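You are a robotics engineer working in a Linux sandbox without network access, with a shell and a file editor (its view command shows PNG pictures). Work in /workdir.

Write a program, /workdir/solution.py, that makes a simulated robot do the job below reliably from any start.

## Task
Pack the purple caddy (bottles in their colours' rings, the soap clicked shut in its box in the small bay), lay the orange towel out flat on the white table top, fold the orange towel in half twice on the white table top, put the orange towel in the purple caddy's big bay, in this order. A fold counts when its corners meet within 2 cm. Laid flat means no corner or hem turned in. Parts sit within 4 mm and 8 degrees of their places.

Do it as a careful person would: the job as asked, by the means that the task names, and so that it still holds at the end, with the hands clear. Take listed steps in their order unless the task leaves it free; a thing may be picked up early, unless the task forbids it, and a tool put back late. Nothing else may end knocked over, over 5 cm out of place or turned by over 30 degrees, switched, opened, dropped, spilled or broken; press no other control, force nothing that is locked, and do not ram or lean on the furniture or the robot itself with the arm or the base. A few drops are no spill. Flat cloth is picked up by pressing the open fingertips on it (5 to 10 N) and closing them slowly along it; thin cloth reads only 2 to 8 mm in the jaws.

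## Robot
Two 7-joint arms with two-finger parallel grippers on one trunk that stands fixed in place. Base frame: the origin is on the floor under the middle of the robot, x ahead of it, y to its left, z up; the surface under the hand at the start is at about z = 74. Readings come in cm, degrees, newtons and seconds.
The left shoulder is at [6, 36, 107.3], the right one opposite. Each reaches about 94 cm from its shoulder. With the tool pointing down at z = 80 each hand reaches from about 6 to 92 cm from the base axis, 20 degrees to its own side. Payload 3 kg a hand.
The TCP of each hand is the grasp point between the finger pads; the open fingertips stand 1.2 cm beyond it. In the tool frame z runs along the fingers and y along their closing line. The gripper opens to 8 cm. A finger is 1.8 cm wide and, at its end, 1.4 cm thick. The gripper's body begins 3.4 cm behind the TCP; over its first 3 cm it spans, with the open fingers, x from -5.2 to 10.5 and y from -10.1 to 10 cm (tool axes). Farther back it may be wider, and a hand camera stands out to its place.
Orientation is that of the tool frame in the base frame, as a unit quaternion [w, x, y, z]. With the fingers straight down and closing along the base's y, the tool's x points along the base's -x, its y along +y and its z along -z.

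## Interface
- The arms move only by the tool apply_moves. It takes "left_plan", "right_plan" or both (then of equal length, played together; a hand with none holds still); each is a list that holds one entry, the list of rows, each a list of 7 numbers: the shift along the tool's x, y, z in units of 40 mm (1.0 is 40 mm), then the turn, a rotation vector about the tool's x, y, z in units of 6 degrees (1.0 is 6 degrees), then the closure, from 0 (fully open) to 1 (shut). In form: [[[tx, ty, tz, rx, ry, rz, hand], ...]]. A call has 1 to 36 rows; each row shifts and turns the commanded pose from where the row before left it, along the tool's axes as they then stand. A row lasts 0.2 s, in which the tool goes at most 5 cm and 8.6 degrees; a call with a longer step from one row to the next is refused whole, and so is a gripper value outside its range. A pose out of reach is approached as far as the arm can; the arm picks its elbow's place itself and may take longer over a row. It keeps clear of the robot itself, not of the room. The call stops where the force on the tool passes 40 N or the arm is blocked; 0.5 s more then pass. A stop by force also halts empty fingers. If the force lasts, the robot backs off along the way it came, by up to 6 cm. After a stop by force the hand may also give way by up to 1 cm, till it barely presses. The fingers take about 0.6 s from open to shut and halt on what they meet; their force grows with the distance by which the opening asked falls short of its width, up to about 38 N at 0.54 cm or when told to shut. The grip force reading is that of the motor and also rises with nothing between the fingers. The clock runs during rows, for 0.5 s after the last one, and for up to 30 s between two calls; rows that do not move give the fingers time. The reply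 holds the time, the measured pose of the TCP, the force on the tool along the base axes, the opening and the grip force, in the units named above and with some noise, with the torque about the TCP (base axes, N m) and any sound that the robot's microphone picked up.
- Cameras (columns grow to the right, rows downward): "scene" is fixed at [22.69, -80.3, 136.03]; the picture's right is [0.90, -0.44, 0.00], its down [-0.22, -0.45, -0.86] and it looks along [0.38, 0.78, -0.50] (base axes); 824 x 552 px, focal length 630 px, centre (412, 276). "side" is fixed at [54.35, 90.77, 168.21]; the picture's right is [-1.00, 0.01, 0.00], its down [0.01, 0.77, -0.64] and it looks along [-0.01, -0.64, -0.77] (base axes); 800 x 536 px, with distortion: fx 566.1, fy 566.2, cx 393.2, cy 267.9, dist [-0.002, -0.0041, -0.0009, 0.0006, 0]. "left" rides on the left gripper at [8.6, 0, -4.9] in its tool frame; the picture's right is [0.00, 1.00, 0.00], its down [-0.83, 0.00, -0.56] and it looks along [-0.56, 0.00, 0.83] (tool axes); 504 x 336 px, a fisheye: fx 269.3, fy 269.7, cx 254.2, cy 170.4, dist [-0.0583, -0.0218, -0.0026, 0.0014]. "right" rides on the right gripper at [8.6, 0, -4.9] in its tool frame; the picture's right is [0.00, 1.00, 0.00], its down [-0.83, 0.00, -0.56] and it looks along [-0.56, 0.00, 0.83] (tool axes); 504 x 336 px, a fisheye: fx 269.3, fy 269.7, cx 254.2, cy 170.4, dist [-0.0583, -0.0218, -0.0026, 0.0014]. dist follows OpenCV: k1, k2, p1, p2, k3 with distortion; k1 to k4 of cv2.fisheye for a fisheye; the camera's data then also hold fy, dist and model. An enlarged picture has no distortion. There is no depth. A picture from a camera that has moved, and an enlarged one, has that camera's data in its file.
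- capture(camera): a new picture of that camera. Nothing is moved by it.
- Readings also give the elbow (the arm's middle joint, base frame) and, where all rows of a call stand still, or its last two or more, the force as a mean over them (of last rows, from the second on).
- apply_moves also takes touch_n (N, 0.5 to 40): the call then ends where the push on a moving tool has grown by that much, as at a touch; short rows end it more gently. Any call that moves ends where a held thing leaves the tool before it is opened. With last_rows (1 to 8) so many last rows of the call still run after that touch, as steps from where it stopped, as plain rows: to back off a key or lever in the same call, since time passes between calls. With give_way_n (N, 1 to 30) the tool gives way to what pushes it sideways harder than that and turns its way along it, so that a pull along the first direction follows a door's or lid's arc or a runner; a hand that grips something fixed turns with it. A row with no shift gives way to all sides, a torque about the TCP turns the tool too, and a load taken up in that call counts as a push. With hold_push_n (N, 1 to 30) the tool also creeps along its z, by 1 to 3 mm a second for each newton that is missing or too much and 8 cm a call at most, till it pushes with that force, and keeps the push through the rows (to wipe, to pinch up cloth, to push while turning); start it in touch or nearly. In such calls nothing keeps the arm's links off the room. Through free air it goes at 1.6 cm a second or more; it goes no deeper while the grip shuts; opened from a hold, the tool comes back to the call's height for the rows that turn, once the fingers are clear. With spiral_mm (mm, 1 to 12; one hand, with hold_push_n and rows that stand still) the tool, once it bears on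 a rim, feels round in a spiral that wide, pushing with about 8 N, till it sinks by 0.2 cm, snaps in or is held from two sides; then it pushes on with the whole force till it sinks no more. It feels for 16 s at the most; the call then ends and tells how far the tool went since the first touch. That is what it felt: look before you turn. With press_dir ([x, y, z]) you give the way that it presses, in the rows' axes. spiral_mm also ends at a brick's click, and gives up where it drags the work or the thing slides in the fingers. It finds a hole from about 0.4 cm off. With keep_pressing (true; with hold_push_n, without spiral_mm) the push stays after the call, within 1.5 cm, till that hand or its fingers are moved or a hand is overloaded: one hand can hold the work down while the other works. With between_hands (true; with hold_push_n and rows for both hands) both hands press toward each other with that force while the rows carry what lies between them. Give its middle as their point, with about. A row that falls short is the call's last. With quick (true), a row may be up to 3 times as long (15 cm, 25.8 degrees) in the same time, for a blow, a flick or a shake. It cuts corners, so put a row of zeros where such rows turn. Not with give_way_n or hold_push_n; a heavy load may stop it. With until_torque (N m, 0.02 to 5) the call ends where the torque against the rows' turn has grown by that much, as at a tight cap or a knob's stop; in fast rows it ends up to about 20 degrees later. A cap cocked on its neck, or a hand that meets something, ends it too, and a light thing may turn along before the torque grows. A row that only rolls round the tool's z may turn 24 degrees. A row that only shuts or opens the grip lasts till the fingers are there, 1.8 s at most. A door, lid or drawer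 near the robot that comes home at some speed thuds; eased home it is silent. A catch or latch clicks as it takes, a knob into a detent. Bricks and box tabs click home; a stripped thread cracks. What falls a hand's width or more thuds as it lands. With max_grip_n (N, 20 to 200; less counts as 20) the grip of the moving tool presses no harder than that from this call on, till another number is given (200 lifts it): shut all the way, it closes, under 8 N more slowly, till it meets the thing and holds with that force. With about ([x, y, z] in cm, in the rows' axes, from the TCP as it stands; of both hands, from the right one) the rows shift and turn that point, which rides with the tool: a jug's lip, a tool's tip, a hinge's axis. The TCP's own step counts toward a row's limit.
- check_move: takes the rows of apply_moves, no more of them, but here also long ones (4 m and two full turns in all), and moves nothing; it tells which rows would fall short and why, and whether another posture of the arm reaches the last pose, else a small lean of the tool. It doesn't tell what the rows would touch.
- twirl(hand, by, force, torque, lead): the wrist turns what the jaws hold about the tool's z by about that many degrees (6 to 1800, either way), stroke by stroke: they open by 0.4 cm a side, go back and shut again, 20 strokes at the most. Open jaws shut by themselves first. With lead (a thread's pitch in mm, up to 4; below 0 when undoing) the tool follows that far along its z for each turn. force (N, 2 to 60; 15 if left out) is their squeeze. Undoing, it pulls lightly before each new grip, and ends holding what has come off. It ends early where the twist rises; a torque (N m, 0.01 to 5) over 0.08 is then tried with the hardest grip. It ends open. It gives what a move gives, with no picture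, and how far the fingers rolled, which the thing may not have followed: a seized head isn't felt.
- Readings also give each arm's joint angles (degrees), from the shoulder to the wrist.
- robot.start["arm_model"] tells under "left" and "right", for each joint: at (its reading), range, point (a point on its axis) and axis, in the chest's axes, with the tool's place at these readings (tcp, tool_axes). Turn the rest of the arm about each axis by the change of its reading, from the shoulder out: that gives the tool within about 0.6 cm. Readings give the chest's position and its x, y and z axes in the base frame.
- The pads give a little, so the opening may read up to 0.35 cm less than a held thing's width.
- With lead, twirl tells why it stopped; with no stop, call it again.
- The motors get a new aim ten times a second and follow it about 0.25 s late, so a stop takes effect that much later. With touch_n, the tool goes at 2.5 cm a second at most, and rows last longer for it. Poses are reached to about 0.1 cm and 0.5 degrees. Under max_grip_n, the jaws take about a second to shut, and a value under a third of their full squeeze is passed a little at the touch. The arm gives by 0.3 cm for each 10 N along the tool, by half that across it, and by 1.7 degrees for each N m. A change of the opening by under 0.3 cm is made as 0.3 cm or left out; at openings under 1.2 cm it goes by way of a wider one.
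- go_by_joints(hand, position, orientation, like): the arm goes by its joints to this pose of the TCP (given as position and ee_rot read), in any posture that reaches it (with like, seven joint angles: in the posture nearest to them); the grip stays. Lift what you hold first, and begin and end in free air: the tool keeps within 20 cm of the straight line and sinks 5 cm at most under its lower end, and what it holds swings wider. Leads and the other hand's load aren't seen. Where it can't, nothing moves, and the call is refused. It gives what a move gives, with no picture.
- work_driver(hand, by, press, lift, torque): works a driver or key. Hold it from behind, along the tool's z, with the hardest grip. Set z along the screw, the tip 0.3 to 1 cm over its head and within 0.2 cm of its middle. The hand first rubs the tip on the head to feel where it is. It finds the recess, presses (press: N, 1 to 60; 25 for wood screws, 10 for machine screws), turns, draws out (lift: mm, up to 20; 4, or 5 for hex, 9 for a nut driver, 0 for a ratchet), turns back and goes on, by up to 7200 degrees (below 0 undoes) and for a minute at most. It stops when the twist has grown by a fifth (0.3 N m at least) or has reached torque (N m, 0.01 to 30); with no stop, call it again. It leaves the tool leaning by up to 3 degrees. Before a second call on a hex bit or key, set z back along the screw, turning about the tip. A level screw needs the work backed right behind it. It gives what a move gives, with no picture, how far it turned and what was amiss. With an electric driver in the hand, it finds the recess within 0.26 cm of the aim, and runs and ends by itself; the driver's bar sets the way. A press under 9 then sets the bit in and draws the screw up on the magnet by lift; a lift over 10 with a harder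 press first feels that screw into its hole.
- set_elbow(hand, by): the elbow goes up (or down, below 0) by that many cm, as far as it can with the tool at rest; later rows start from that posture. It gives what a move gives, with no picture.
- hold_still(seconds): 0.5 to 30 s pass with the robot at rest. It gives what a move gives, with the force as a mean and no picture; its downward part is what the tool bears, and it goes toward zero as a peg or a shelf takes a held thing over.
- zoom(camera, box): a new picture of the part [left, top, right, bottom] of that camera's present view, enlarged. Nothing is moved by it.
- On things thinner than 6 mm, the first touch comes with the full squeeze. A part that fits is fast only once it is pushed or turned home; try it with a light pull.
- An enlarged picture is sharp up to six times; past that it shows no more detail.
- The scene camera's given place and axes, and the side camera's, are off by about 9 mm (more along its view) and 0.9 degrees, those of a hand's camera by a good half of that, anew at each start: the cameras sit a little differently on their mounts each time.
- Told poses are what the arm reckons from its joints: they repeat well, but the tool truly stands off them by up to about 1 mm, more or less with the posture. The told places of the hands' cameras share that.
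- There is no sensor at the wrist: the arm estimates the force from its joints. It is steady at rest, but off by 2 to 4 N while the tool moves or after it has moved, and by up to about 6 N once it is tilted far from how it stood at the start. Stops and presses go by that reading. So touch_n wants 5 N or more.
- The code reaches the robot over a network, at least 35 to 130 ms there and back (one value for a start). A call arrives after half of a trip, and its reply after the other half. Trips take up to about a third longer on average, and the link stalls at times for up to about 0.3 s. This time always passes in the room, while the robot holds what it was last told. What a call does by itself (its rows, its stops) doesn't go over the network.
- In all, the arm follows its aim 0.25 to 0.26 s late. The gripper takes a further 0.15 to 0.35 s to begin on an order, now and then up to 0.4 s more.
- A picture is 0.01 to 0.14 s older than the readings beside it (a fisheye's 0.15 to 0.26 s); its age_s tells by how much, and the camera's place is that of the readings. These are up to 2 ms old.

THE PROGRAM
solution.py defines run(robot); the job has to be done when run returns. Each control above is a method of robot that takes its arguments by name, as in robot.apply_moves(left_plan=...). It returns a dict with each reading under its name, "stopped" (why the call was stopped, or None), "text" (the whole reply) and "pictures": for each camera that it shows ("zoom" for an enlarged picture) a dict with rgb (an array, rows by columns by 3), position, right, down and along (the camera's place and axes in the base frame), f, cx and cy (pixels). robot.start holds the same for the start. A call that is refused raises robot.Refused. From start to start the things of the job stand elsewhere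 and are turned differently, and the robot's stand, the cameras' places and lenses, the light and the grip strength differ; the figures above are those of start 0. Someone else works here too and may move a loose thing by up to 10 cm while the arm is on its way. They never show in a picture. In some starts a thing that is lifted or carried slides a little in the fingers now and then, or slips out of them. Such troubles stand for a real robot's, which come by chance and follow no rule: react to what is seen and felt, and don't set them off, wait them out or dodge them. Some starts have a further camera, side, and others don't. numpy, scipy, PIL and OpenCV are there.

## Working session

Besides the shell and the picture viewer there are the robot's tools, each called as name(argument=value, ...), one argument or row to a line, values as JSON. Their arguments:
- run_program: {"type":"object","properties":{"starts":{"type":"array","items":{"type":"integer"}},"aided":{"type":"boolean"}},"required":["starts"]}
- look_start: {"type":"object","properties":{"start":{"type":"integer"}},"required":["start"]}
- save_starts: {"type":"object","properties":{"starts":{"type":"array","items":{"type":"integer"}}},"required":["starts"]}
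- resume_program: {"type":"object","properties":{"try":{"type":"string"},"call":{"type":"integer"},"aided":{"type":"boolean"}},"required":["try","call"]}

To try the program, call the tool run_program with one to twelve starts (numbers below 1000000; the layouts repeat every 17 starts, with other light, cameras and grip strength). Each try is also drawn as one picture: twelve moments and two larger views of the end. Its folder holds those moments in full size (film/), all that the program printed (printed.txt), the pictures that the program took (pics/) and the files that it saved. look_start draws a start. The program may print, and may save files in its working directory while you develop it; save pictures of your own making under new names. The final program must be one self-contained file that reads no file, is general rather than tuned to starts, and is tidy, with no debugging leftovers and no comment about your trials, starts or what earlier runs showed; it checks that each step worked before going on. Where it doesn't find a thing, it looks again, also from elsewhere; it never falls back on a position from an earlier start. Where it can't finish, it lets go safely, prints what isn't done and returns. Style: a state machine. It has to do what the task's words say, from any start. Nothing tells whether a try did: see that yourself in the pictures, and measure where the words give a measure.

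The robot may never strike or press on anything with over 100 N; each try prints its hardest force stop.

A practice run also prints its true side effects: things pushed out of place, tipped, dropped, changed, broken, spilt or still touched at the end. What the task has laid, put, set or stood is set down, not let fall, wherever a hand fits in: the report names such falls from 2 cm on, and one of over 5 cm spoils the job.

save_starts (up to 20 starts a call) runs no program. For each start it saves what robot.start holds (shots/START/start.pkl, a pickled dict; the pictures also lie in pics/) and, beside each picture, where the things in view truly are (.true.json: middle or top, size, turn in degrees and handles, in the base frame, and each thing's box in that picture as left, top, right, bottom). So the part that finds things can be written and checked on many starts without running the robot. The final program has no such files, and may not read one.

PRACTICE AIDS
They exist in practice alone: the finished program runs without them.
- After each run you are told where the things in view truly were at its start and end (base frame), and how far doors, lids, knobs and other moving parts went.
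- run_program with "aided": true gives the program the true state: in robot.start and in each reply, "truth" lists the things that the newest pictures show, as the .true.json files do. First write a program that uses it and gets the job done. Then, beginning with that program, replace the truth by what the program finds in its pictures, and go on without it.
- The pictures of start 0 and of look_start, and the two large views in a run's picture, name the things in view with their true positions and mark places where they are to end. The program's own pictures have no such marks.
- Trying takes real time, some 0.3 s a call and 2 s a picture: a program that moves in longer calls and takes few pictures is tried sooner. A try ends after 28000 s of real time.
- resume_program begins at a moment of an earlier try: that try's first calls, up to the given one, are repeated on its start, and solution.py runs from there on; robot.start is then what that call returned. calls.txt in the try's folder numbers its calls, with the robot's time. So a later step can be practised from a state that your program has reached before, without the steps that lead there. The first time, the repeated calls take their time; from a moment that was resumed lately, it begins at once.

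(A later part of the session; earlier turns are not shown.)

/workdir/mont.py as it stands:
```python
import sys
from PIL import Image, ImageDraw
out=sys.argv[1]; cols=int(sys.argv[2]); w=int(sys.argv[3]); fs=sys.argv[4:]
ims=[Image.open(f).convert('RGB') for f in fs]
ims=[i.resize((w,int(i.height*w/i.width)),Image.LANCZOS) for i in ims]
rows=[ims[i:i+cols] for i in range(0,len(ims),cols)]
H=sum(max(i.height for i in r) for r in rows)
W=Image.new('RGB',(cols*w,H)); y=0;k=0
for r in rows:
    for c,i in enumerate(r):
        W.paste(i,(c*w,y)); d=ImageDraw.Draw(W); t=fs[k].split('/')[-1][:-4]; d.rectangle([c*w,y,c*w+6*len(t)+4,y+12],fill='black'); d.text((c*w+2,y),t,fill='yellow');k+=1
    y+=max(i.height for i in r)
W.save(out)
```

resume_program(
  try="041_start10",
  call=309,
  aided=true,
)

```text
start 10: the program ran to its end; ended at 665 s after 19 calls; force stops 0; side effects: none; picture: runs/083_start10/film.png
truly, at the start (base frame, cm): soap box middle [36.3, 16.4, 75.8], turned 89.0 degrees; soap bar middle [48.9, 10.4, 75.7], turned -120.0 degrees; shampoo bottle middle [27.6, 19.6, 79.5], turned 165.0 degrees; rinse bottle middle [61.0, 9.2, 79.5], turned -73.0 degrees; soap box lid middle [33.1, 4.7, 75.3], turned -167.0 degrees; orange towel middle [50.8, -20.5, 76.6], its own corners [[43.9, -11.3, 74.8], [51.8, -19.5, 74.3], [60.9, -31.7, 74.3], [45.8, -13.0, 78.8]], 22% lying open; white table top top [58.5, -17.5, 74.0], turned -90.0 degrees; purple caddy's big bay top [51.4, -50.0, 74.5], turned -90.0 degrees; bath caddy middle [48.0, -50.0, 76.9], turned -90.0 degrees; floor fan vanes middle [58.8, 51.9, 99.0], turned to 0.0 degrees (shut 0.0, open 180.0)
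truly, at the end (base frame, cm): soap box middle [31.6, -43.8, 76.3], turned -90.0 degrees; shampoo bottle middle [31.7, -51.7, 80.0], turned 156.0 degrees; rinse bottle middle [31.5, -58.2, 80.0], turned -152.0 degrees; soap box lid middle [31.6, -43.8, 78.9], turned 90.0 degrees; orange towel middle [54.1, -16.4, 75.3], its own corners [[47.4, -26.3, 75.6], [47.9, -25.9, 76.3], [48.1, -27.8, 74.3], [47.9, -28.2, 75.5]], 26% lying open; white table top top [58.5, -17.5, 74.0], turned -90.0 degrees; purple caddy's big bay top [51.4, -50.0, 74.5], turned -90.0 degrees; bath caddy middle [48.0, -50.0, 76.9], turned -90.0 degrees
truly, parts that move: floor fan vanes turns from 0 (shut) to 180 (open) degrees: 0 at the start, 0 to 0 on the way, 0 at the end
```

resume_program(
  try="041_start10",
  call=309,
  aided=true,
)

```text
start 10: the program ran to its end; ended at 664 s after 19 calls; force stops 0; side effects: none; picture: runs/084_start10/film.png
truly, at the start (base frame, cm): soap box middle [36.3, 16.4, 75.8], turned 89.0 degrees; soap bar middle [48.9, 10.4, 75.7], turned -120.0 degrees; shampoo bottle middle [27.6, 19.6, 79.5], turned 165.0 degrees; rinse bottle middle [61.0, 9.2, 79.5], turned -73.0 degrees; soap box lid middle [33.1, 4.7, 75.3], turned -167.0 degrees; orange towel middle [50.8, -20.5, 76.6], its own corners [[43.9, -11.3, 74.8], [51.8, -19.5, 74.3], [60.9, -31.7, 74.3], [45.8, -13.0, 78.8]], 22% lying open; white table top top [58.5, -17.5, 74.0], turned -90.0 degrees; purple caddy's big bay top [51.4, -50.0, 74.5], turned -90.0 degrees; bath caddy middle [48.0, -50.0, 76.9], turned -90.0 degrees; floor fan vanes middle [58.8, 51.9, 99.0], turned to 0.0 degrees (shut 0.0, open 180.0)
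truly, at the end (base frame, cm): soap box middle [31.6, -43.8, 76.3], turned -90.0 degrees; shampoo bottle middle [31.7, -51.7, 80.0], turned 156.0 degrees; rinse bottle middle [31.5, -58.2, 80.0], turned -152.0 degrees; soap box lid middle [31.6, -43.8, 78.9], turned 90.0 degrees; orange towel middle [54.0, -17.0, 75.3], its own corners [[47.4, -27.8, 75.6], [47.8, -27.5, 76.1], [48.2, -27.7, 74.3], [47.9, -28.2, 75.1]], 26% lying open; white table top top [58.5, -17.5, 74.0], turned -90.0 degrees; purple caddy's big bay top [51.4, -50.0, 74.5], turned -90.0 degrees; bath caddy middle [48.0, -50.0, 76.9], turned -90.0 degrees
truly, parts that move: floor fan vanes turns from 0 (shut) to 180 (open) degrees: 0 at the start, 0 to 0 on the way, 0 at the end
```

resume_program(
  try="041_start10",
  call=309,
  aided=true,
)

```text
start 10: the program ran to its end; ended at 667 s after 19 calls; force stops 0; side effects: none; picture: runs/085_start10/film.png
truly, at the start (base frame, cm): soap box middle [36.3, 16.4, 75.8], turned 89.0 degrees; soap bar middle [48.9, 10.4, 75.7], turned -120.0 degrees; shampoo bottle middle [27.6, 19.6, 79.5], turned 165.0 degrees; rinse bottle middle [61.0, 9.2, 79.5], turned -73.0 degrees; soap box lid middle [33.1, 4.7, 75.3], turned -167.0 degrees; orange towel middle [50.8, -20.5, 76.6], its own corners [[43.9, -11.3, 74.8], [51.8, -19.5, 74.3], [60.9, -31.7, 74.3], [45.8, -13.0, 78.8]], 22% lying open; white table top top [58.5, -17.5, 74.0], turned -90.0 degrees; purple caddy's big bay top [51.4, -50.0, 74.5], turned -90.0 degrees; bath caddy middle [48.0, -50.0, 76.9], turned -90.0 degrees; floor fan vanes middle [58.8, 51.9, 99.0], turned to 0.0 degrees (shut 0.0, open 180.0)
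truly, at the end (base frame, cm): soap box middle [31.6, -43.8, 76.3], turned -90.0 degrees; shampoo bottle middle [31.7, -51.7, 80.0], turned 156.0 degrees; rinse bottle middle [31.5, -58.2, 80.0], turned -152.0 degrees; soap box lid middle [31.6, -43.8, 78.9], turned 90.0 degrees; orange towel middle [54.0, -16.7, 75.3], its own corners [[47.3, -27.2, 75.5], [47.9, -26.8, 76.0], [48.2, -27.7, 74.3], [48.0, -28.2, 75.4]], 26% lying open; white table top top [58.5, -17.5, 74.0], turned -90.0 degrees; purple caddy's big bay top [51.4, -50.0, 74.5], turned -90.0 degrees; bath caddy middle [48.0, -50.0, 76.9], turned -90.0 degrees
truly, parts that move: floor fan vanes turns from 0 (shut) to 180 (open) degrees: 0 at the start, 0 to 0 on the way, 0 at the end
```

resume_program(
  try="041_start10",
  call=309,
  aided=true,
)

```text
start 10: the program ran to its end; ended at 664 s after 19 calls; force stops 0; side effects: none; picture: runs/086_start10/film.png
truly, at the start (base frame, cm): soap box middle [36.3, 16.4, 75.8], turned 89.0 degrees; soap bar middle [48.9, 10.4, 75.7], turned -120.0 degrees; shampoo bottle middle [27.6, 19.6, 79.5], turned 165.0 degrees; rinse bottle middle [61.0, 9.2, 79.5], turned -73.0 degrees; soap box lid middle [33.1, 4.7, 75.3], turned -167.0 degrees; orange towel middle [50.8, -20.5, 76.6], its own corners [[43.9, -11.3, 74.8], [51.8, -19.5, 74.3], [60.9, -31.7, 74.3], [45.8, -13.0, 78.8]], 22% lying open; white table top top [58.5, -17.5, 74.0], turned -90.0 degrees; purple caddy's big bay top [51.4, -50.0, 74.5], turned -90.0 degrees; bath caddy middle [48.0, -50.0, 76.9], turned -90.0 degrees; floor fan vanes middle [58.8, 51.9, 99.0], turned to 0.0 degrees (shut 0.0, open 180.0)
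truly, at the end (base frame, cm): soap box middle [31.6, -43.8, 76.3], turned -90.0 degrees; shampoo bottle middle [31.7, -51.7, 80.0], turned 156.0 degrees; rinse bottle middle [31.5, -58.2, 80.0], turned -152.0 degrees; soap box lid middle [31.6, -43.8, 78.9], turned 90.0 degrees; orange towel middle [54.1, -16.6, 75.2], its own corners [[47.5, -27.1, 75.6], [47.9, -26.8, 76.3], [48.2, -27.7, 74.3], [47.9, -28.1, 75.2]], 26% lying open; white table top top [58.5, -17.5, 74.0], turned -90.0 degrees; purple caddy's big bay top [51.4, -50.0, 74.5], turned -90.0 degrees; bath caddy middle [48.0, -50.0, 76.9], turned -90.0 degrees
truly, parts that move: floor fan vanes turns from 0 (shut) to 180 (open) degrees: 0 at the start, 0 to 0 on the way, 0 at the end
```

```bash
cd /workdir; sed -E 's/ J\[[^]]*\]//g; s/, /,/g' runs/08[2-6]_start*/log.txt | grep  "cycle\|pinched" | cut -c1-250
```

```text
[  20] pinched 636.6 l [54.43,13.54,75.77] F[-1.1,-0.3,4.1] w1.09  None
[  64] cycle {D:5.4,W:6.5,path:[[17,13],[9,9],[3,3],[0,0]]} 1.09 lands B T z moved [3.75,4.04,76.3,-0.0] [3.75,4.04,76.3,-0.0] [[-0.2,-0.4,1.1],[-0.8,1.3,1.2],[-0.4,1.6,2.0]]
[  18] pinched 637.5 l [54.5,12.91,76.02] F[-1.1,-1.3,8.6] w0.97  None
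[  58] cycle {D:6.0,W:7.0,path:[[17,13],[9,9],[3,3],[0,0]]} 0.97 lands B T z moved [4.29,4.68,76.3,0.2] [4.29,4.68,76.3,0.2] [[-0.2,-0.4,1.2],[-0.7,1.5,1.3],[-0.2,1.9,2.0]]
[  17] pinched 636.3 l [54.38,12.35,75.87] F[-0.6,-0.9,2.7] w0.74  None
[  55] cycle {D:6.6,W:7.5,path:[[17,13],[9,9],[3,3],[0,0]]} 0.74 lands B T z moved [6.52,6.81,76.1,0.1] [6.52,6.81,76.1,0.1] [[-0.3,-0.5,0.8],[-0.8,-0.1,1.3],[-0.4,0.2,1.8]]
[  16] pinched 635.9 l [54.47,11.66,75.79] F[-0.9,-1.3,3.6] w0.86  None
[  62] cycle {D:7.2,W:8.0,path:[[17,13],[9,9],[3,3],[0,0]]} 0.86 lands B T z moved [6.37,6.76,76.0,0.1] [6.37,6.76,76.0,0.1] [[-0.2,-0.5,1.1],[-0.9,0.5,1.2],[-0.3,0.9,1.7]]
[  18] pinched 636.8 l [54.42,14.34,75.79] F[-0.7,-0.9,3.4] w0.82  None
[  60] cycle {D:4.6,W:5.6,path:[[17,13],[9,9],[3,3],[0,0]]} 0.82 lands B T z moved [3.73,4.02,76.3,0.1] [3.73,4.02,76.3,0.1] [[-0.3,-0.4,0.9],[-0.7,0.6,1.3],[-0.3,0.9,2.0]]
```

```bash
cd /workdir
echo '[{"D":3.6,"W":5.0,"flap":3.75,"path":[[17,14],[9,9],[3,3],[0,0]]},{"D":4.2,"W":6.0,"flap":3.75,"see":1,"path":[[17,14],[9,9],[3,3],[0,0]]},{"D":5.0,"W":6.5,"flap":3.75,"b":5.5,"path":[[17,14],[9,9],[3,3],[0,0]]}]' > variants.json
```

```text
(no output)
```

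resume_program(
  try="041_start10",
  call=309,
  aided=true,
)

```text
start 10: the program ran to its end; ended at 664 s after 19 calls; force stops 0; side effects: none; picture: runs/087_start10/film.png
truly, at the start (base frame, cm): soap box middle [36.3, 16.4, 75.8], turned 89.0 degrees; soap bar middle [48.9, 10.4, 75.7], turned -120.0 degrees; shampoo bottle middle [27.6, 19.6, 79.5], turned 165.0 degrees; rinse bottle middle [61.0, 9.2, 79.5], turned -73.0 degrees; soap box lid middle [33.1, 4.7, 75.3], turned -167.0 degrees; orange towel middle [50.8, -20.5, 76.6], its own corners [[43.9, -11.3, 74.8], [51.8, -19.5, 74.3], [60.9, -31.7, 74.3], [45.8, -13.0, 78.8]], 22% lying open; white table top top [58.5, -17.5, 74.0], turned -90.0 degrees; purple caddy's big bay top [51.4, -50.0, 74.5], turned -90.0 degrees; bath caddy middle [48.0, -50.0, 76.9], turned -90.0 degrees; floor fan vanes middle [58.8, 51.9, 99.0], turned to 0.0 degrees (shut 0.0, open 180.0)
truly, at the end (base frame, cm): soap box middle [31.6, -43.8, 76.3], turned -90.0 degrees; shampoo bottle middle [31.7, -51.7, 80.0], turned 156.0 degrees; rinse bottle middle [31.5, -58.2, 80.0], turned -152.0 degrees; soap box lid middle [31.6, -43.8, 78.9], turned 90.0 degrees; orange towel middle [54.3, -16.5, 75.3], its own corners [[47.8, -26.3, 75.6], [48.6, -25.5, 76.1], [48.2, -28.1, 74.3], [48.0, -28.5, 75.5]], 26% lying open; white table top top [58.5, -17.5, 74.0], turned -90.0 degrees; purple caddy's big bay top [51.4, -50.0, 74.5], turned -90.0 degrees; bath caddy middle [48.0, -50.0, 76.9], turned -90.0 degrees
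truly, parts that move: floor fan vanes turns from 0 (shut) to 180 (open) degrees: 0 at the start, 0 to 0 on the way, 0 at the end
```

resume_program(
  try="041_start10",
  call=309,
  aided=true,
)

```text
start 10: the program ran to its end; ended at 669 s after 25 calls; force stops 0; side effects: none; picture: runs/088_start10/film.png
truly, at the start (base frame, cm): soap box middle [36.3, 16.4, 75.8], turned 89.0 degrees; soap bar middle [48.9, 10.4, 75.7], turned -120.0 degrees; shampoo bottle middle [27.6, 19.6, 79.5], turned 165.0 degrees; rinse bottle middle [61.0, 9.2, 79.5], turned -73.0 degrees; soap box lid middle [33.1, 4.7, 75.3], turned -167.0 degrees; orange towel middle [50.8, -20.5, 76.6], its own corners [[43.9, -11.3, 74.8], [51.8, -19.5, 74.3], [60.9, -31.7, 74.3], [45.8, -13.0, 78.8]], 22% lying open; white table top top [58.5, -17.5, 74.0], turned -90.0 degrees; purple caddy's big bay top [51.4, -50.0, 74.5], turned -90.0 degrees; bath caddy middle [48.0, -50.0, 76.9], turned -90.0 degrees; floor fan vanes middle [58.8, 51.9, 99.0], turned to 0.0 degrees (shut 0.0, open 180.0)
truly, at the end (base frame, cm): soap box middle [31.6, -43.8, 76.3], turned -90.0 degrees; shampoo bottle middle [31.7, -51.7, 80.0], turned 156.0 degrees; rinse bottle middle [31.5, -58.2, 80.0], turned -152.0 degrees; soap box lid middle [31.6, -43.8, 78.9], turned 90.0 degrees; orange towel middle [54.0, -16.5, 75.2], its own corners [[48.3, -27.9, 75.6], [49.0, -25.6, 76.3], [48.2, -27.8, 74.3], [47.9, -28.3, 75.2]], 27% lying open; white table top top [58.5, -17.5, 74.0], turned -90.0 degrees; purple caddy's big bay top [51.4, -50.0, 74.5], turned -90.0 degrees; bath caddy middle [48.0, -50.0, 76.9], turned -90.0 degrees
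truly, parts that move: floor fan vanes turns from 0 (shut) to 180 (open) degrees: 0 at the start, 0 to 0 on the way, 0 at the end
```

resume_program(
  try="041_start10",
  call=309,
  aided=true,
)

```text
start 10: the program ran to its end; ended at 664 s after 19 calls; force stops 0; side effects: none; picture: runs/089_start10/film.png
truly, at the start (base frame, cm): soap box middle [36.3, 16.4, 75.8], turned 89.0 degrees; soap bar middle [48.9, 10.4, 75.7], turned -120.0 degrees; shampoo bottle middle [27.6, 19.6, 79.5], turned 165.0 degrees; rinse bottle middle [61.0, 9.2, 79.5], turned -73.0 degrees; soap box lid middle [33.1, 4.7, 75.3], turned -167.0 degrees; orange towel middle [50.8, -20.5, 76.6], its own corners [[43.9, -11.3, 74.8], [51.8, -19.5, 74.3], [60.9, -31.7, 74.3], [45.8, -13.0, 78.8]], 22% lying open; white table top top [58.5, -17.5, 74.0], turned -90.0 degrees; purple caddy's big bay top [51.4, -50.0, 74.5], turned -90.0 degrees; bath caddy middle [48.0, -50.0, 76.9], turned -90.0 degrees; floor fan vanes middle [58.8, 51.9, 99.0], turned to 0.0 degrees (shut 0.0, open 180.0)
truly, at the end (base frame, cm): soap box middle [31.6, -43.8, 76.3], turned -90.0 degrees; shampoo bottle middle [31.7, -51.7, 80.0], turned 156.0 degrees; rinse bottle middle [31.5, -58.2, 80.0], turned -152.0 degrees; soap box lid middle [31.6, -43.8, 78.9], turned 90.0 degrees; orange towel middle [54.1, -17.6, 75.2], its own corners [[47.8, -28.9, 75.5], [47.9, -28.0, 76.2], [48.2, -28.0, 74.3], [47.8, -28.5, 74.9]], 26% lying open; white table top top [58.5, -17.5, 74.0], turned -90.0 degrees; purple caddy's big bay top [51.4, -50.0, 74.5], turned -90.0 degrees; bath caddy middle [48.0, -50.0, 76.9], turned -90.0 degrees
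truly, parts that move: floor fan vanes turns from 0 (shut) to 180 (open) degrees: 0 at the start, 0 to 0 on the way, 0 at the end
```

```bash
cd /workdir; sed -E 's/ J\[[^]]*\]//g; s/, /,/g' runs/08[7-9]_start*/log.txt | grep  "cycle\|pinched" | cut -c1-250; python3 mont.py /tmp/m.png 3 500 runs/088_start10/z*.png
```

```text
[  15] pinched 635.9 l [54.34,15.32,75.85] F[-0.5,-1.1,4.1] w0.55  None
[  51] cycle {D:3.6,W:5.0,flap:3.75,path:[[17,14],[9,9],[3,3],[0,0]]} 0.55 lands B T z moved [1.64,2.42,76.1,0.5] [1.64,2.42,76.1,0.5] [[-0.2,-0.4,1.2],[-0.4,1.8,1.3],[0.4,2.6,1.8]]
[  22] pinched 640.5 l [54.33,14.68,75.83] F[-0.8,-0.4,4.1] w0.82  None
[  24] pinched [54.33,14.68,75.83] [[50.7,14.0,80.0],[49.9,15.7,76.9],[48.2,-27.5,74.4],[48.3,-27.8,76.1]]
[  67] cycle {D:4.2,W:6.0,flap:3.75,see:1,path:[[17,14],[9,9],[3,3],[0,0]]} 0.82 lands B T z moved [1.73,4.01,76.3,0.2] [1.73,4.01,76.3,0.2] [[-0.3,-0.5,0.9],[0.1,-0.1,1.3],[0.8,2.2,2.0]]
[  16] pinched 636.4 l [53.04,13.84,75.75] F[-0.8,0.0,3.9] w0.74  None
[  57] cycle {D:5.0,W:6.5,flap:3.75,b:5.5,path:[[17,14],[9,9],[3,3],[0,0]]} 0.74 lands B T z moved [4.11,5.01,76.2,0.4] [4.11,5.01,76.2,0.4] [[-0.4,-0.5,0.6],[-0.4,-0.9,1.2],[-0.3,0.0,1.9]]
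```

View /tmp/m.png

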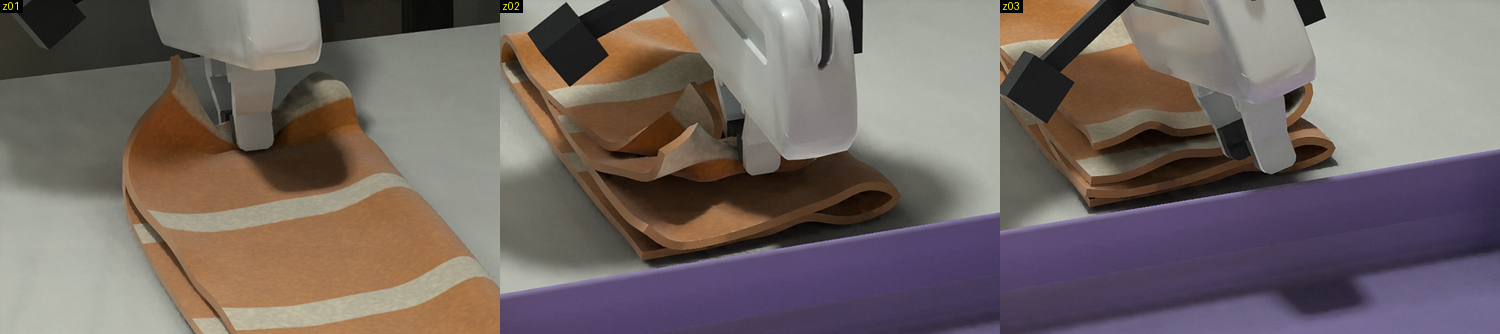

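```bash
cd /workdir; sed -E 's/, /,/g' runs/071_start67/log.txt | grep -A2 "STATE JUDGE" | grep cloth | cut -c1-260 | head -20; echo; sed -E 's/ J\[[^]]*\]//g; s/, /,/g' runs/071_start73/log.txt | cut -c1-230 | awk '/PUT_LID_ON/{f=1} f' | head -60
```

```text
[ 500]   cloth 1 share 0.23 whole True sides [10.39,23.15,14.78,24.27] gaps [2.29,0.69,0.14,2.39] corners [[48.31,-20.19],[58.26,-17.19],[51.08,4.82],[36.76,1.16]] TRUE [0.22,80.7,[[39.4,3.6,75.8],[48.6,-4.2,74.3],[58.6,-15.8,74.3],[42.7,1.5,79.5]]]
[ 504]   cloth 2 share 0.21 whole True sides [10.21,21.31,14.75,21.78] gaps [1.24,0.64,0.92,2.79] corners [[46.87,-17.39],[56.6,-14.32],[50.79,6.19],[36.69,1.87]] TRUE [0.22,80.7,[[39.4,3.6,75.8],[48.6,-4.2,74.3],[58.6,-15.8,74.3],[42.7,1.5,79.5]]]
[ 760]   cloth 5 share 0.3 whole True sides [12.86,33.05,8.55,32.33] gaps [3.62,3.54,2.54,1.47] corners [[35.11,-0.47],[44.3,-9.46],[63.44,17.48],[57.1,23.22]] TRUE [0.32,79.5,[[48.8,16.0,75.5],[47.7,7.6,74.3],[38.6,-6.4,74.8],[38.8,7.1,74.3]]]
[ 762]   cloth 6 share 0.3 whole True sides [10.45,34.36,9.89,34.56] gaps [2.13,3.51,3.42,2.3] corners [[36.31,-2.27],[43.8,-9.56],[64.34,17.98],[57.45,25.07]] TRUE [0.32,79.5,[[48.8,16.0,75.5],[47.7,7.6,74.3],[38.6,-6.4,74.8],[38.8,7.1,74.3]]]
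[1509]   cloth 17 share 0.79 whole True sides [26.64,41.83,21.6,38.92] gaps [1.28,0.55,2.17,0.61] corners [[40.69,-9.54],[67.22,-11.89],[65.46,29.91],[43.87,29.25]] TRUE [0.81,76.8,[[66.3,-12.3,74.5],[42.5,-10.2,74.6],[41.4,31.5,76.7],[60.0,27.5,74.6]]]
[1511]   cloth 18 share 0.81 whole True sides [26.91,42.57,22.02,39.58] gaps [1.58,0.67,2.37,1.44] corners [[40.52,-9.57],[67.35,-11.68],[65.24,30.84],[43.24,29.92]] TRUE [0.81,76.8,[[66.3,-12.3,74.5],[42.5,-10.2,74.6],[41.4,31.5,76.7],[60.0,27.5,74.6]]]
[1607]   cloth 23 share 0.99 whole True sides [27.59,45.39,27.62,45.83] gaps [0.29,0.43,2.55,0.22] corners [[42.13,-9.95],[69.72,-9.69],[70.69,35.7],[43.07,35.87]] TRUE [1.0,75.9,[[69.8,-9.2,74.5],[42.0,-9.5,74.6],[43.0,36.2,74.3],[67.6,33.0,74.3]]]
[1609]   cloth 24 share 1.0 whole True sides [27.81,46.38,27.82,46.02] gaps [0.44,0.57,2.56,0.27] corners [[41.93,-9.95],[69.73,-9.68],[70.5,36.69],[42.69,36.06]] TRUE [1.0,75.9,[[69.8,-9.2,74.5],[42.0,-9.5,74.6],[43.0,36.2,74.3],[67.6,33.0,74.3]]]
[1692]   cloth 29 share 1.0 whole True sides [27.8,46.0,27.8,46.0] gaps [0.32,0.14,1.84,0.32] corners [[41.2,-11.82],[69.0,-11.62],[68.8,34.38],[41.0,34.18]] TRUE [1.0,75.0,[[68.8,-11.4,74.6],[41.2,-11.4,74.7],[40.9,34.2,74.3],[66.6,32.4,74.3]]]
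[1694]   cloth 30 share 1.01 whole True sides [27.8,46.41,27.8,46.0] gaps [0.42,0.3,1.85,0.15] corners [[41.22,-11.84],[69.03,-11.59],[68.56,34.81],[40.77,34.16]] TRUE [1.0,75.0,[[68.8,-11.4,74.6],[41.2,-11.4,74.7],[40.9,34.2,74.3],[66.6,32.4,74.3]]]
[1771]   cloth 35 share 1.0 whole True sides [27.6,46.0,27.6,45.8] gaps [0.14,0.14,1.66,0.14] corners [[41.2,-11.82],[68.8,-11.82],[68.8,34.18],[41.2,33.98]] TRUE [1.0,75.0,[[68.7,-11.7,74.6],[41.0,-11.6,74.7],[40.9,34.1,74.3],[66.9,32.1,74.3]]]
[1774]   cloth 36 share 1.02 whole True sides [27.8,46.4,27.8,46.2] gaps [0.42,0.32,1.7,0.32] corners [[41.0,-12.02],[68.8,-11.82],[68.6,34.58],[40.8,34.18]] TRUE [1.0,75.0,[[68.7,-11.7,74.6],[41.0,-11.6,74.7],[40.9,34.1,74.3],[66.9,32.1,74.3]]]
[1902]   cloth 39 share 0.94 whole True sides [26.05,44.9,26.26,43.75] gaps [0.46,0.36,0.67,0.36] corners [[41.24,-10.47],[67.25,-12.02],[69.55,32.83],[43.3,33.24]] TRUE [0.97,75.5,[[66.6,-12.2,74.6],[41.7,-11.1,74.4],[42.8,33.0,74.3],[69.1,33.0,74.3]]]
[1904]   cloth 40 share 0.96 whole True sides [26.39,45.23,26.37,44.01] gaps [0.44,0.52,0.66,0.25] corners [[41.06,-10.47],[67.41,-11.99],[69.35,33.2],[42.98,33.5]] TRUE [0.97,75.5,[[66.6,-12.2,74.6],[41.7,-11.1,74.4],[42.8,33.0,74.3],[69.1,33.0,74.3]]]
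[1987]   cloth 45 share 1.0 whole True sides [27.6,45.8,27.7,46.0] gaps [0.32,0.42,0.42,0.3] corners [[41.4,-11.82],[69.0,-11.62],[68.8,34.18],[41.1,34.18]] TRUE [1.0,74.7,[[68.7,-11.4,74.5],[41.2,-11.7,74.4],[40.8,34.1,74.3],[68.5,34.3,74.3]]]
[1990]   cloth 46 share 1.01 whole True sides [27.91,46.0,27.8,46.08] gaps [0.36,0.57,0.56,0.22] corners [[41.13,-11.84],[69.04,-11.58],[68.54,34.42],[40.74,34.24]] TRUE [1.0,74.7,[[68.7,-11.4,74.5],[41.2,-11.7,74.4],[40.8,34.1,74.3],[68.5,34.3,74.3]]]
[2094]   cloth 51 share 0.49 whole True sides [13.31,46.0,13.4,46.2] gaps [0.37,0.58,0.43,0.34] corners [[43.74,-12.25],[57.05,-11.98],[56.96,34.02],[43.56,33.94]] TRUE [0.51,76.1,[[43.8,-11.8,75.3],[43.8,-11.7,74.4],[43.5,34.2,74.3],[43.5,32.9,76.0]]]
[2096]   cloth 52 share 0.5 whole True sides [13.62,46.2,13.8,46.17] gaps [0.44,0.57,0.45,0.41] corners [[43.62,-12.25],[57.23,-11.78],[56.95,34.42],[43.16,33.92]] TRUE [0.51,76.1,[[43.8,-11.8,75.3],[43.8,-11.7,74.4],[43.5,34.2,74.3],[43.5,32.9,76.0]]]
[2189]   cloth 55 share 0.25 whole True sides [13.42,23.03,13.8,23.43] gaps [0.65,0.43,0.62,0.28] corners [[43.65,-9.51],[57.05,-8.97],[56.72,14.06],[42.92,13.91]] TRUE [0.26,78.2,[[43.8,-9.5,74.9],[43.7,-9.4,74.3],[43.7,-7.7,76.3],[43.7,-9.1,75.5]]]
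[2191]   cloth 56 share 0.25 whole True sides [13.43,22.83,13.8,23.22] gaps [1.15,0.44,0.44,0.19] corners [[43.52,-10.11],[56.94,-9.56],[56.51,13.27],[42.71,13.09]] TRUE [0.26,78.2,[[43.8,-9.5,74.9],[43.7,-9.4,74.3],[43.7,-7.7,76.3],[43.7,-9.1,75.5]]]

[ 210] STATE PUT_LID_ON 200.8
[ 210] take lid left score 5.26 [51.74,22.6,76.2] -144.44 [0.0,0.0] -> [69.37,21.8,79.4] -90.03 [0.0,0.0]
[ 215]    follow lid whole 1.0 misfit 0.05 moved [-0.01,0.09,0.0]
[ 215]    error lid before the grip [0.03,-0.02,0.0] yaw -0.78 true tilt 0 at [51.7,22.7,75.3]
[ 221] gripped 212.9 l [51.7,22.69,76.16] F[-0.4,-0.1,-1.4] w5.66  None
[ 221]    carry 14 height 6.48
[ 231]    follow soap box whole 0.42 misfit 0.02 moved [0.01,0.01,0.0]
[ 231]    error soap box as target [0.07,0.11,0.0] yaw 0.2 true tilt 0 at [69.3,21.7,75.8]
[ 231]    carry 5 height 0.0
[ 249] hooked,high 0.80 232.1 l [68.47,22.51,80.2] F[-0.6,-1.8,-0.4] w5.66 heard: snap stopped in row 3 (left hand): the force on the tool changed by as much as was asked; the c
[ 249] SETBACK Setback('the lid does not go down on the box') 232.1 l [68.47,22.51,80.2] F[-0.6,-1.8,-0.4] w5.66 r [17.99,-69.94,110.03] F[1.0,0.2,-1.3] w8.0 heard: snap stopped in row 3 (left hand): the force on the tool changed 
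[ 249] STATE REVIEW_TABLE 232.1
[ 249]    carry 9 height 3.61
[ 259] lowered 239.8 l [57.66,21.45,80.22] F[1.5,0.5,-1.4] w5.66 heard: snap stopped in row 14 (left hand): the force on the tool changed by as much as was asked; the 
[ 261] lowered 241.0 l [57.67,21.46,80.21] F[-0.3,-0.1,0.0] w5.66 heard: snap stopped in row 3 (left hand): the force on the tool changed by as much as was asked; the c
[ 263] lowered 242.2 l [57.67,21.45,80.21] F[-0.3,-1.1,-1.4] w5.66 heard: snap stopped in row 2 (left hand): the force on the tool changed by as much as was asked; the c
[ 292]    refit caddy 4 0.08 [0.13,0.02,0.0]
[ 292]    shown soap box [0.0,0.0,0.0,0.0]
[ 292]    refit soap box 0 inf None
[ 292]    refit lid 4 0.23 [0.31,0.81,0.0]
[ 325]    free fit soap box [56.54,18.85,75.8] [0.0,0.0,1.0] inf
[ 355]    free fit soap box [43.29,-48.34,78.42] [0.68,0.2,0.7] 0.08
[ 380]    free fit lid [57.66,21.48,78.38] [-0.0,0.01,1.0] 0.08
[ 380] STATE PUT_LID_ON 364.6
[ 401] SETBACK Setback('there was no room to move the lid') 388.0 l [18.07,70.04,109.98] F[0.1,-0.8,-1.0] w8.0 r [44.01,-43.45,86.59] F[1.0,0.4,-1.1] w1.01 heard: snap None
[ 401] STATE REVIEW_TABLE 388.0
[ 434]    refit caddy 4 0.1 [0.11,-0.01,0.0]
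[ 434]    shown soap box [0.0,0.0,0.0,0.0]
[ 434]    refit soap box 0 inf None
[ 435]    refit lid 4 0.23 [0.32,0.72,0.0]
[ 471]    free fit soap box [56.35,18.13,75.8] [0.0,0.0,1.0] inf
[ 535]    free fit soap box [41.47,-50.55,80.82] [-0.45,0.08,0.89] 0.19
[ 535] SETBACK Setback('the soap box is not to be seen on the table') 476.5 l [18.04,69.95,110.02] F[-1.4,-0.4,-1.2] w8.0 r [45.62,-53.24,94.89] F[1.9,-0.2,-0.3] w7.96 heard: snap None
[ 535] STATE REVIEW_TABLE 476.5
[ 569]    refit caddy 4 0.09 [0.11,-0.03,0.0]
[ 569]    shown soap box [0.0,0.0,0.0,0.0]
[ 569]    refit soap box 1 inf None
[ 569]    refit lid 4 0.23 [0.31,0.77,0.0]
[ 595]    free fit soap box [41.91,-50.35,80.53] [-0.57,0.11,0.81] 0.14
[ 639]    free fit soap box [56.35,18.06,75.8] [0.0,0.0,1.0] inf
[ 639] SETBACK Setback('the soap box is not to be seen on the table') 581.3 l [56.35,14.99,94.98] F[0.0,-1.3,-2.9] w8.0 r [18.14,-70.04,109.83] F[1.6,0.8,-0.2] w7.96 heard: snap None
[ 639] STATE REVIEW_TABLE 581.3
[ 669]    refit caddy 4 0.09 [0.13,0.0,0.0]
[ 669]    shown soap box [0.0,0.0,0.0,0.0]
[ 669]    refit soap box 0 inf None
[ 669]    refit lid 4 0.23 [0.35,0.73,0.0]
[ 699]    free fit soap box [56.34,18.13,75.8] [0.0,0.0,1.0] inf
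[ 731]    free fit soap box [43.36,-48.07,78.48] [0.59,0.07,0.8] 0.09
[ 762]    free fit lid [57.64,21.45,78.32] [0.01,0.01,1.0] 0.09
[ 762] STATE PUT_LID_ON 707.4
[ 777] SETBACK Setback('the right hand did not get to [ 43.4 -48.1  85.7]: stopped in row 4 (right hand): the force on the tool passed its limit at 43 N (the readings are from after the stop); the commanded pose is now the measure
[ 777] STATE REVIEW_TABLE 726.2
[ 804]    refit caddy 4 0.09 [0.12,-0.02,0.0]
[ 804]    shown soap box [0.0,0.0,0.0,0.0]
[ 804]    refit soap box 0 inf None
[ 804]    refit lid 4 0.23 [0.35,0.78,0.0]
[ 833]    free fit soap box [43.13,-48.32,78.05] [0.73,0.2,0.66] 0.09
[ 863]    free fit lid [57.64,21.49,78.39] [0.01,-0.0,1.0] 0.08
[ 863] STATE PUT_LID_ON 820.2
[ 885] SETBACK Setback('there was no room to move the lid') 845.0 l [18.05,69.9,110.1] F[-0.4,0.5,-1.3] w8.0 r [43.6,-43.49,84.87] F[1.0,-1.2,4.5] w0.86 heard: snap None
```

```bash
cd /workdir; cat dev/survey.py; sed -n 1,140p dev/things.py
```

```text
# ------------------------------------------------------------- looking round

class Survey:
    """Finds the table and what is on it with the cameras on the hands."""

    def __init__(self, rig, world, hands):
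        self.rig, self.world, self.hands = rig, world, hands

    def overview(self, hand, x, y):
        self.hands.travel(hand, Pose(np.array([x, y, 112.0]), 0.0, np.array([-12.0, 0.0])))
        return self.rig.look(hand)

    def sweep(self, hand, y):
        return [self.overview(hand, x, y) for x in (43.0, 63.0)]

    def find_caddy(self, views):
        """Notes the caddy, the way round that it stands and which ring is where."""
        world, best = self.world, 0.3
        for caddy, _ in candidates(views, [CADDY], world.low, world.high)[:2]:
            for flip in (0.0, 180.0):
                caddy = caddy.nudged(np.r_[np.zeros(5), flip])
                for places in (RING_PLACES, RING_PLACES[::-1]):
                    rings = {bottle.colour: place for bottle, place in zip(BOTTLES, places)}
                    shown = np.mean([max(ring_at(view, colour, caddy.place(place + UP * RING_HEIGHT), 2.0)[1]
                                         for view in views) for colour, place in rings.items()])
                    log('  caddy', caddy.p, caddy.yaw, 'rings', shown)  # DBG
                    if shown > best:
                        best, world.caddy, world.rings = shown, caddy, rings
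        return world.caddy is not None

    def find_loose(self, views, makes):
        """Notes where these things stand; returns those that the views do not show."""
        world = self.world
        for make in makes:
            world.loose.pop(make.name, None)
        for colour in {make.colour for make in makes}:
            wanted = [make for make in makes if make.colour == colour]
            found = candidates(views, wanted, world.low, world.high, world.lookalikes(wanted[0]))[:len(wanted)]
            if len(found) == len(wanted):
                found.sort(key=lambda entry: -unevenness(entry[1], entry[0]))
                log('  found', colour, [(thing.p, thing.yaw, unevenness(view, thing)) for thing, view in found])  # DBG
                for make, (thing, _) in zip(wanted, found):
                    world.loose[make.name] = make.standing(thing.p, thing.yaw)
        return [make for make in makes if make.name not in world.loose]

    def find_towel(self, views):
        """Notes the room that the towel takes up."""
        charts = [Chart(view, self.world.low, self.world.high, 0.4, UP * (TABLE_Z + 1.5)) for view in views]
        patches = [(chart, part) for chart in charts for part in chart.parts(chart.mask("orange"), 5.0, 60.0)[:1]]
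        whole = [(chart, part) for chart, part in patches if not (chart.grown(part, 1.0) & ~chart.seen).any()]
        if patches:
            border = np.vstack([chart.border(part) for chart, part in (whole[:1] or patches)])
            core = (border + border.mean(axis=0)) / 2
            self.world.towel = [np.array([at(xy, TABLE_Z + z) for xy in ring]) for ring, z in ((border, 4.5), (core, 9.5))]

    def circle(self, hand, middle):
        """Views of a place from three sides."""
        self.hands.take_turn(hand)
        spoke, views = middle[:2] - SHOULDER[hand][:2], []
        middle = SHOULDER[hand][:2] + unit(spoke) * np.clip(norm(spoke), 42.0, 66.0)
        for yaw, shift, z in ((75.0, -7.0, 96.0), (-85.0, 2.0, 102.0), (-170.0, -3.0, 95.0)):
            xy = np.minimum(middle + [0.0, shift], [np.inf, self.world.high[1] - 12.0])
            self.hands.travel(hand, Pose(at(xy, z), heading(spoke) + SIDE[hand] * yaw))
            views.append(self.rig.look(hand))
        return views

    def calibrate(self, hand, views, middle):
        """Views the place from several sides to learn how the camera sits on the hand; returns the things refitted."""
        world = self.world
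        views += self.circle(hand, middle)
        things = [world.caddy] + list(world.loose.values())
        sightings = {thing: [outline for view in views for outline in outlines(view, thing, 3.0, world.lookalikes(thing))[:1]]
                     for thing in things}
        self.rig.mounts[hand], things, misfit = calibrated({thing: seen for thing, seen in sightings.items() if seen})
        for view in views:
            view.remount(self.rig.mounts[hand])
        log('mount', hand, self.rig.mounts[hand], 'misfit', misfit, [len(s) for s in sightings.values()])  # DBG
        if misfit > 0.08:
            raise Setback(f"the views of the {hand} camera do not agree")
        return {thing.name: thing for thing in things}

    def first_look(self):
        rig, world = self.rig, self.world
        lanes = {"left": rig.aim["left"].p[1] - 8.0, "right": rig.aim["right"].p[1] - 15.0}
        views = {hand: self.sweep(hand, lanes[hand]) for hand in HANDS}
        for shift in (-20.0, -40.0, None):
            if self.find_caddy(views["right"] + views["left"]):
                break
            if shift is None:
                raise Setback("the caddy is not to be seen")
            views["right"] += self.sweep("right", max(lanes["right"] + shift, -65.0))
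        world.low, world.high = table_round(views["left"] + views["right"], world.caddy)
        makes = BOTTLES + [SOAP, BOX, LID]
        if self.find_loose(views["left"] + views["right"], makes):
            self.search(makes)
        self.find_towel(views["right"] + views["left"])
        world.caddy = self.calibrate("right", views["right"], world.caddy.place([-10.0, 0.0, 0.0]))[CADDY.name]
        middle = np.mean([thing.p for thing in world.loose.values()], axis=0)
        found = self.calibrate("left", views["left"], middle)
        world.loose.update({name: thing for name, thing in found.items() if name in world.loose})
        world.low, world.high = table_round(views["left"] + views["right"], world.caddy)
        log('table', world.low - world.caddy.p[:2], world.high - world.caddy.p[:2], world.rings)  # DBG

    def search(self, makes):
        """Looks over the table, lane by lane, till all these things are found."""
        world, views = self.world, []
        for hand, y in (("left", world.high[1] - 20.0), ("right", world.caddy.p[1] + 22.0),
                        ("left", world.high[1] - 32.0), ("right", world.caddy.p[1])):
            self.hands.take_turn(hand)
            views += self.sweep(hand, y)
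            missing = self.find_loose(views, makes)
            if not missing:
                return
        raise Setback("not to be seen: " + ", ".join(make.name for make in missing))

    def both_lanes(self):
        """Views of the whole table."""
        views = []
        lanes = {"left": self.world.high[1] - 22.0, "right": self.world.caddy.p[1] + 14.0}
        for hand in sorted(HANDS, key=self.hands.parked):
            self.hands.take_turn(hand)
            views += self.sweep(hand, lanes[hand])
        return views

    def refit(self, thing, views, reach, hiders=()):
        """The thing where these views agree that it stands, within reach of its last place; None if they don't."""
        hiders = self.world.lookalikes(thing) + list(hiders)
        seen = [outline for view in views for outline in outlines(view, thing, reach, hiders)[:1]]
        found, misfit = fitted(thing, seen) if len(seen) > 1 else (None, np.inf)
        log('   refit', thing.name, len(seen), misfit, found and found.p - thing.p)  # DBG
        return found if misfit < 0.1 + norm(thing.size) / 600.0 else None

    def stray(self, thing, views):
        """Looks for a thing that has left its place and may have fallen over."""
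        world, hiders = self.world, self.world.lookalikes(thing)
        patches = []
        for view in views:
            chart = Chart(view, world.low, world.high, 0.3, UP * (TABLE_Z + 2.0))
            for other in hiders:
                chart.seen &= ~chart.inside(chart.cast(other.hull))
            patches += [(part.sum(), chart.xy[part].mean(axis=0)) for part in chart.parts(chart.mask(thing.colour), 3.0, 6.0)[:3]]
        tried = []
        for _, centre in sorted(patches, key=lambda patch: -patch[0]):
            if len(tried) < 3 and all(norm(centre - other) > 6.0 for other in tried):
                tried.append(centre)
                hand = min(HANDS, key=lambda h: abs(norm(centre - SHOULDER[h][:2]) - 45.0))
                found = fitted_however_it_lies(thing, centre, self.circle(hand, centre), hiders)
                if found is not None:
                    return found
        raise Setback(f"the {thing.name} is not to be seen on the table")

    def inspect_caddy(self):
        """Views of the caddy's small bays."""
        return self.circle("right", self.world.caddy.place([-12.0, 0.0, 0.0]))

    def review(self):
        """Looks the table over again and notes where everything has come to lie."""
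        world, views = self.world, self.both_lanes()
        caddy = self.refit(world.caddy, views, 12.0)
        if caddy is None and self.find_caddy(views):
            caddy = self.refit(world.caddy, views, 3.0)
        if caddy is not None and norm(caddy.p - world.caddy.p) + abs(wrap(caddy.yaw - world.caddy.yaw)) / 3.0 > 0.6:
            world.caddy = caddy
        self.find_towel(views)
        strays = []
        for name in sorted(world.loose, key=lambda name: name != BOX.name):
            thing = world.loose[name]
            in_place = name != LID.name and world.off_place(thing, views) < 1.0
            found = world.goal(thing) if in_place else self.refit(thing.on_table(), views, 6.0)
            world.loose[name] = found or thing
            strays += [thing] * (found is None)
        for thing in strays:
            world.loose[thing.name] = self.stray(thing, views)


# ------------------------------------------------------------ rigid things

def solid(*slices):
    """Points round a body given as rounded rectangles: height, from x, to x, half width, corner radius."""
    arcs = direction(np.arange(7.5, 360.0, 15.0)).T
    return np.concatenate([np.column_stack([np.where(arcs[:, 0] > 0, x1 - r, x0 + r) + r * arcs[:, 0],
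                                            np.sign(arcs[:, 1]) * (half - r) + r * arcs[:, 1],
                                            np.full(len(arcs), z)]) for z, x0, x1, half, r in slices])


def even(*slices):
    """A solid whose slices lie evenly round its axis: height, half length, half width, corner radius."""
    return solid(*[(z, -length, length, width, r) for z, length, width, r in slices])


def turned(*slices):
    """A round solid: height, radius."""
    return even(*[(z, r, r, r) for z, r in slices])


@dataclass(frozen=True, eq=False)
class Thing:
    """A rigid thing and how it lies. Its origin is the middle of its foot, its x runs along it."""
    name: str
    colour: str
    body: np.ndarray                 # points round the part that has this colour
    hold: float = 0.0                # the TCP's height over the foot when it is gripped
    cap: np.ndarray = None           # points round a part of another colour
    gap: float = 0.7                 # how far apart the patches of its colour may lie
    p: np.ndarray = field(default_factory=lambda: UP * TABLE_Z)
    R: np.ndarray = field(default_factory=lambda: np.eye(3))

    def place(self, points):
        return np.asarray(points, float) @ self.R.T + self.p

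    @property
    def points(self):
        return self.place(self.body)

    @property
    def hull(self):
        return self.points if self.cap is None else self.place(np.vstack([self.body, self.cap]))

    @property
    def size(self):
        return np.append(np.ptp(self.body[:, :2], axis=0), self.body[:, 2].max())

    @property
    def centre(self):
        return self.place(UP * self.size[2] / 2)

    @property
    def yaw(self):
        return heading(self.R[:, 0])

    @property
    def round(self):
        return abs(self.size[0] - self.size[1]) < 0.1

    @property
    def upright(self):
        return self.R[2, 2] > 0.999

    def standing(self, p, yaw):
        return replace(self, p=np.array(p, float), R=turn_z(yaw))

    def on_table(self):
        return self.standing(at(self.centre, TABLE_Z), self.yaw)

    def lying(self, centre, yaw):
        """The thing on its side with its top toward that heading."""
        R = turn_z(yaw) @ turn([0.0, 90.0, 0.0])
        return replace(self, p=centre - R[:, 2] * self.size[2] / 2, R=R)

    def nudged(self, twist):
        """The thing shifted by twist[:3] and turned about its centre by twist[3:]."""
        spin, centre = turn(twist[3:]), self.centre
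        return replace(self, p=centre + twist[:3] + spin @ (self.p - centre), R=spin @ self.R)


BOTTLE_BODY = turned((0.0, 1.8), (0.3, 1.97), (7.75, 1.97), (8.6, 1.6))
BOTTLE_CAP = turned((8.6, 1.25), (11.0, 1.25))
BOTTLE_LABEL = 5.7           # a height at which the pale label covers the bottle
BOTTLES = [Thing(colour + " bottle", colour, BOTTLE_BODY, 10.45, BOTTLE_CAP, 4.5) for colour in ("red", "green")]
SOAP = Thing("soap", "yellow", even((0.0, 2.55, 1.5, 0.6), (0.66, 3.27, 1.78, 0.86),
                                    (2.87, 3.27, 1.78, 0.86), (3.4, 2.9, 1.2, 0.25)), 3.25)
BOX = Thing("soap box", "pink", even((0.0, 3.94, 2.32, 0.58), (3.6, 4.03, 2.46, 0.64)), 3.0)
LID = Thing("lid", "pink", even((0.0, 4.27, 2.79, 0.68), (2.31, 4.27, 2.79, 0.68), (2.6, 4.12, 2.5, 0.6)), 2.2)
SOAP_SEAT, LID_SEAT = 1.2, 3.2       # heights of the soap and of the shut lid over the box's foot
FILLED_BOX = replace(BOX, cap=SOAP.body + UP * SOAP_SEAT)
SHUT_BOX = replace(BOX, body=np.vstack([BOX.body, LID.body + UP * LID_SEAT]), hold=4.5)
BOX_IN_BAY = replace(SHUT_BOX, body=LID.body + UP * LID_SEAT, cap=BOX.body)       # only its lid shows whole
CADDY = Thing("caddy", "purple", solid((0.0, -19.6, 19.7, 11.14, 0.72), (3.04, -19.88, 19.99, 11.43, 1.2),
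                                       (5.8, -12.42, 18.26, 11.49, 0.05), (5.8, 19.4, 19.93, 10.44, 0.05)), gap=8.0)
CADDY_PARTS = [solid((3.14, -20.0, -12.75, 11.5, 1.0)), solid((0.5, -12.75, 20.0, 11.5, 1.0)),
               solid((5.8, 19.4, 19.8, 11.5, 0.05))] + [
    solid((5.8, -12.75, 19.8, 0.2, 0.05)) + [0.0, y, 0.0] for y in (-11.35, 11.35)]
RING_RADIUS, RING_HEIGHT = 2.3, 2.35
RING = turned((0.0, 2.48), (RING_HEIGHT, 2.48))
RING_PLACES = np.array([[-16.38, -1.87, 0.5], [-16.37, -8.02, 0.5]])
SMALL_BAY, BIG_BAY = np.array([-16.4, 6.25, 0.5]), np.array([3.4, 0.0, 0.5])
BIG_BAY_SIZE = np.array([32.4, 22.2])

ANY_WAY = np.diag([1.0, 1.0, 1.0, 10.0, 10.0, 10.0])
ON_TABLE = ANY_WAY[:, [0, 1, 5]]         # the ways that a standing thing moves


def outlines(view, thing, reach, hiders=()):
    """The outlines of the patches in the thing's colour within reach of where it should show, nearest first."""
    if not view.project(thing.points)[1].any():
        return []
    distance, radius = norm(view.p - thing.centre), norm(thing.size) / 2
    chart = Chart.facing(view, thing.centre, min(1.25 * radius + reach, 2.5 * distance))
    for other in hiders:
        if view.project(other.hull)[1].any():
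            chart.seen &= ~chart.grown(chart.inside(chart.cast(other.hull)), 0.3)
    expected = chart.inside(chart.cast(thing.points))
    chart.seen &= chart.grown(expected, reach)
    parts = chart.parts(chart.mask(thing.colour, 0.0), thing.gap, 0.08 * expected.sum() * chart.cell ** 2)
    parts.sort(key=lambda part: -(part & expected).sum())
    found = [Outline(chart, part, None if thing.cap is None else thing.place(thing.cap)) for part in parts]
    return [outline for outline in found if len(outline.normals) >= 8]


def shown_share(view, thing):
    """How much of the place where the thing's upper part should show has its colour."""
    upper = thing.points[thing.body[:, 2] > 0.8 * thing.size[2]]
    if not view.project(upper.mean(axis=0))[1]:
        return 0.0
    chart = Chart.facing(view, thing.centre, norm(thing.size))
    face = chart.inside(chart.cast(upper)) & chart.seen
    if thing.round:
        face &= ~chart.inside(chart.cast(thing.place(thing.cap)))
    return float(chart.mask(thing.colour, 0.0)[face].sum() / max(face.sum(), 1))


def robust_fit(misfit, start):
    rough = least_squares(misfit, start, loss="soft_l1", f_scale=0.15, max_nfev=15)
```

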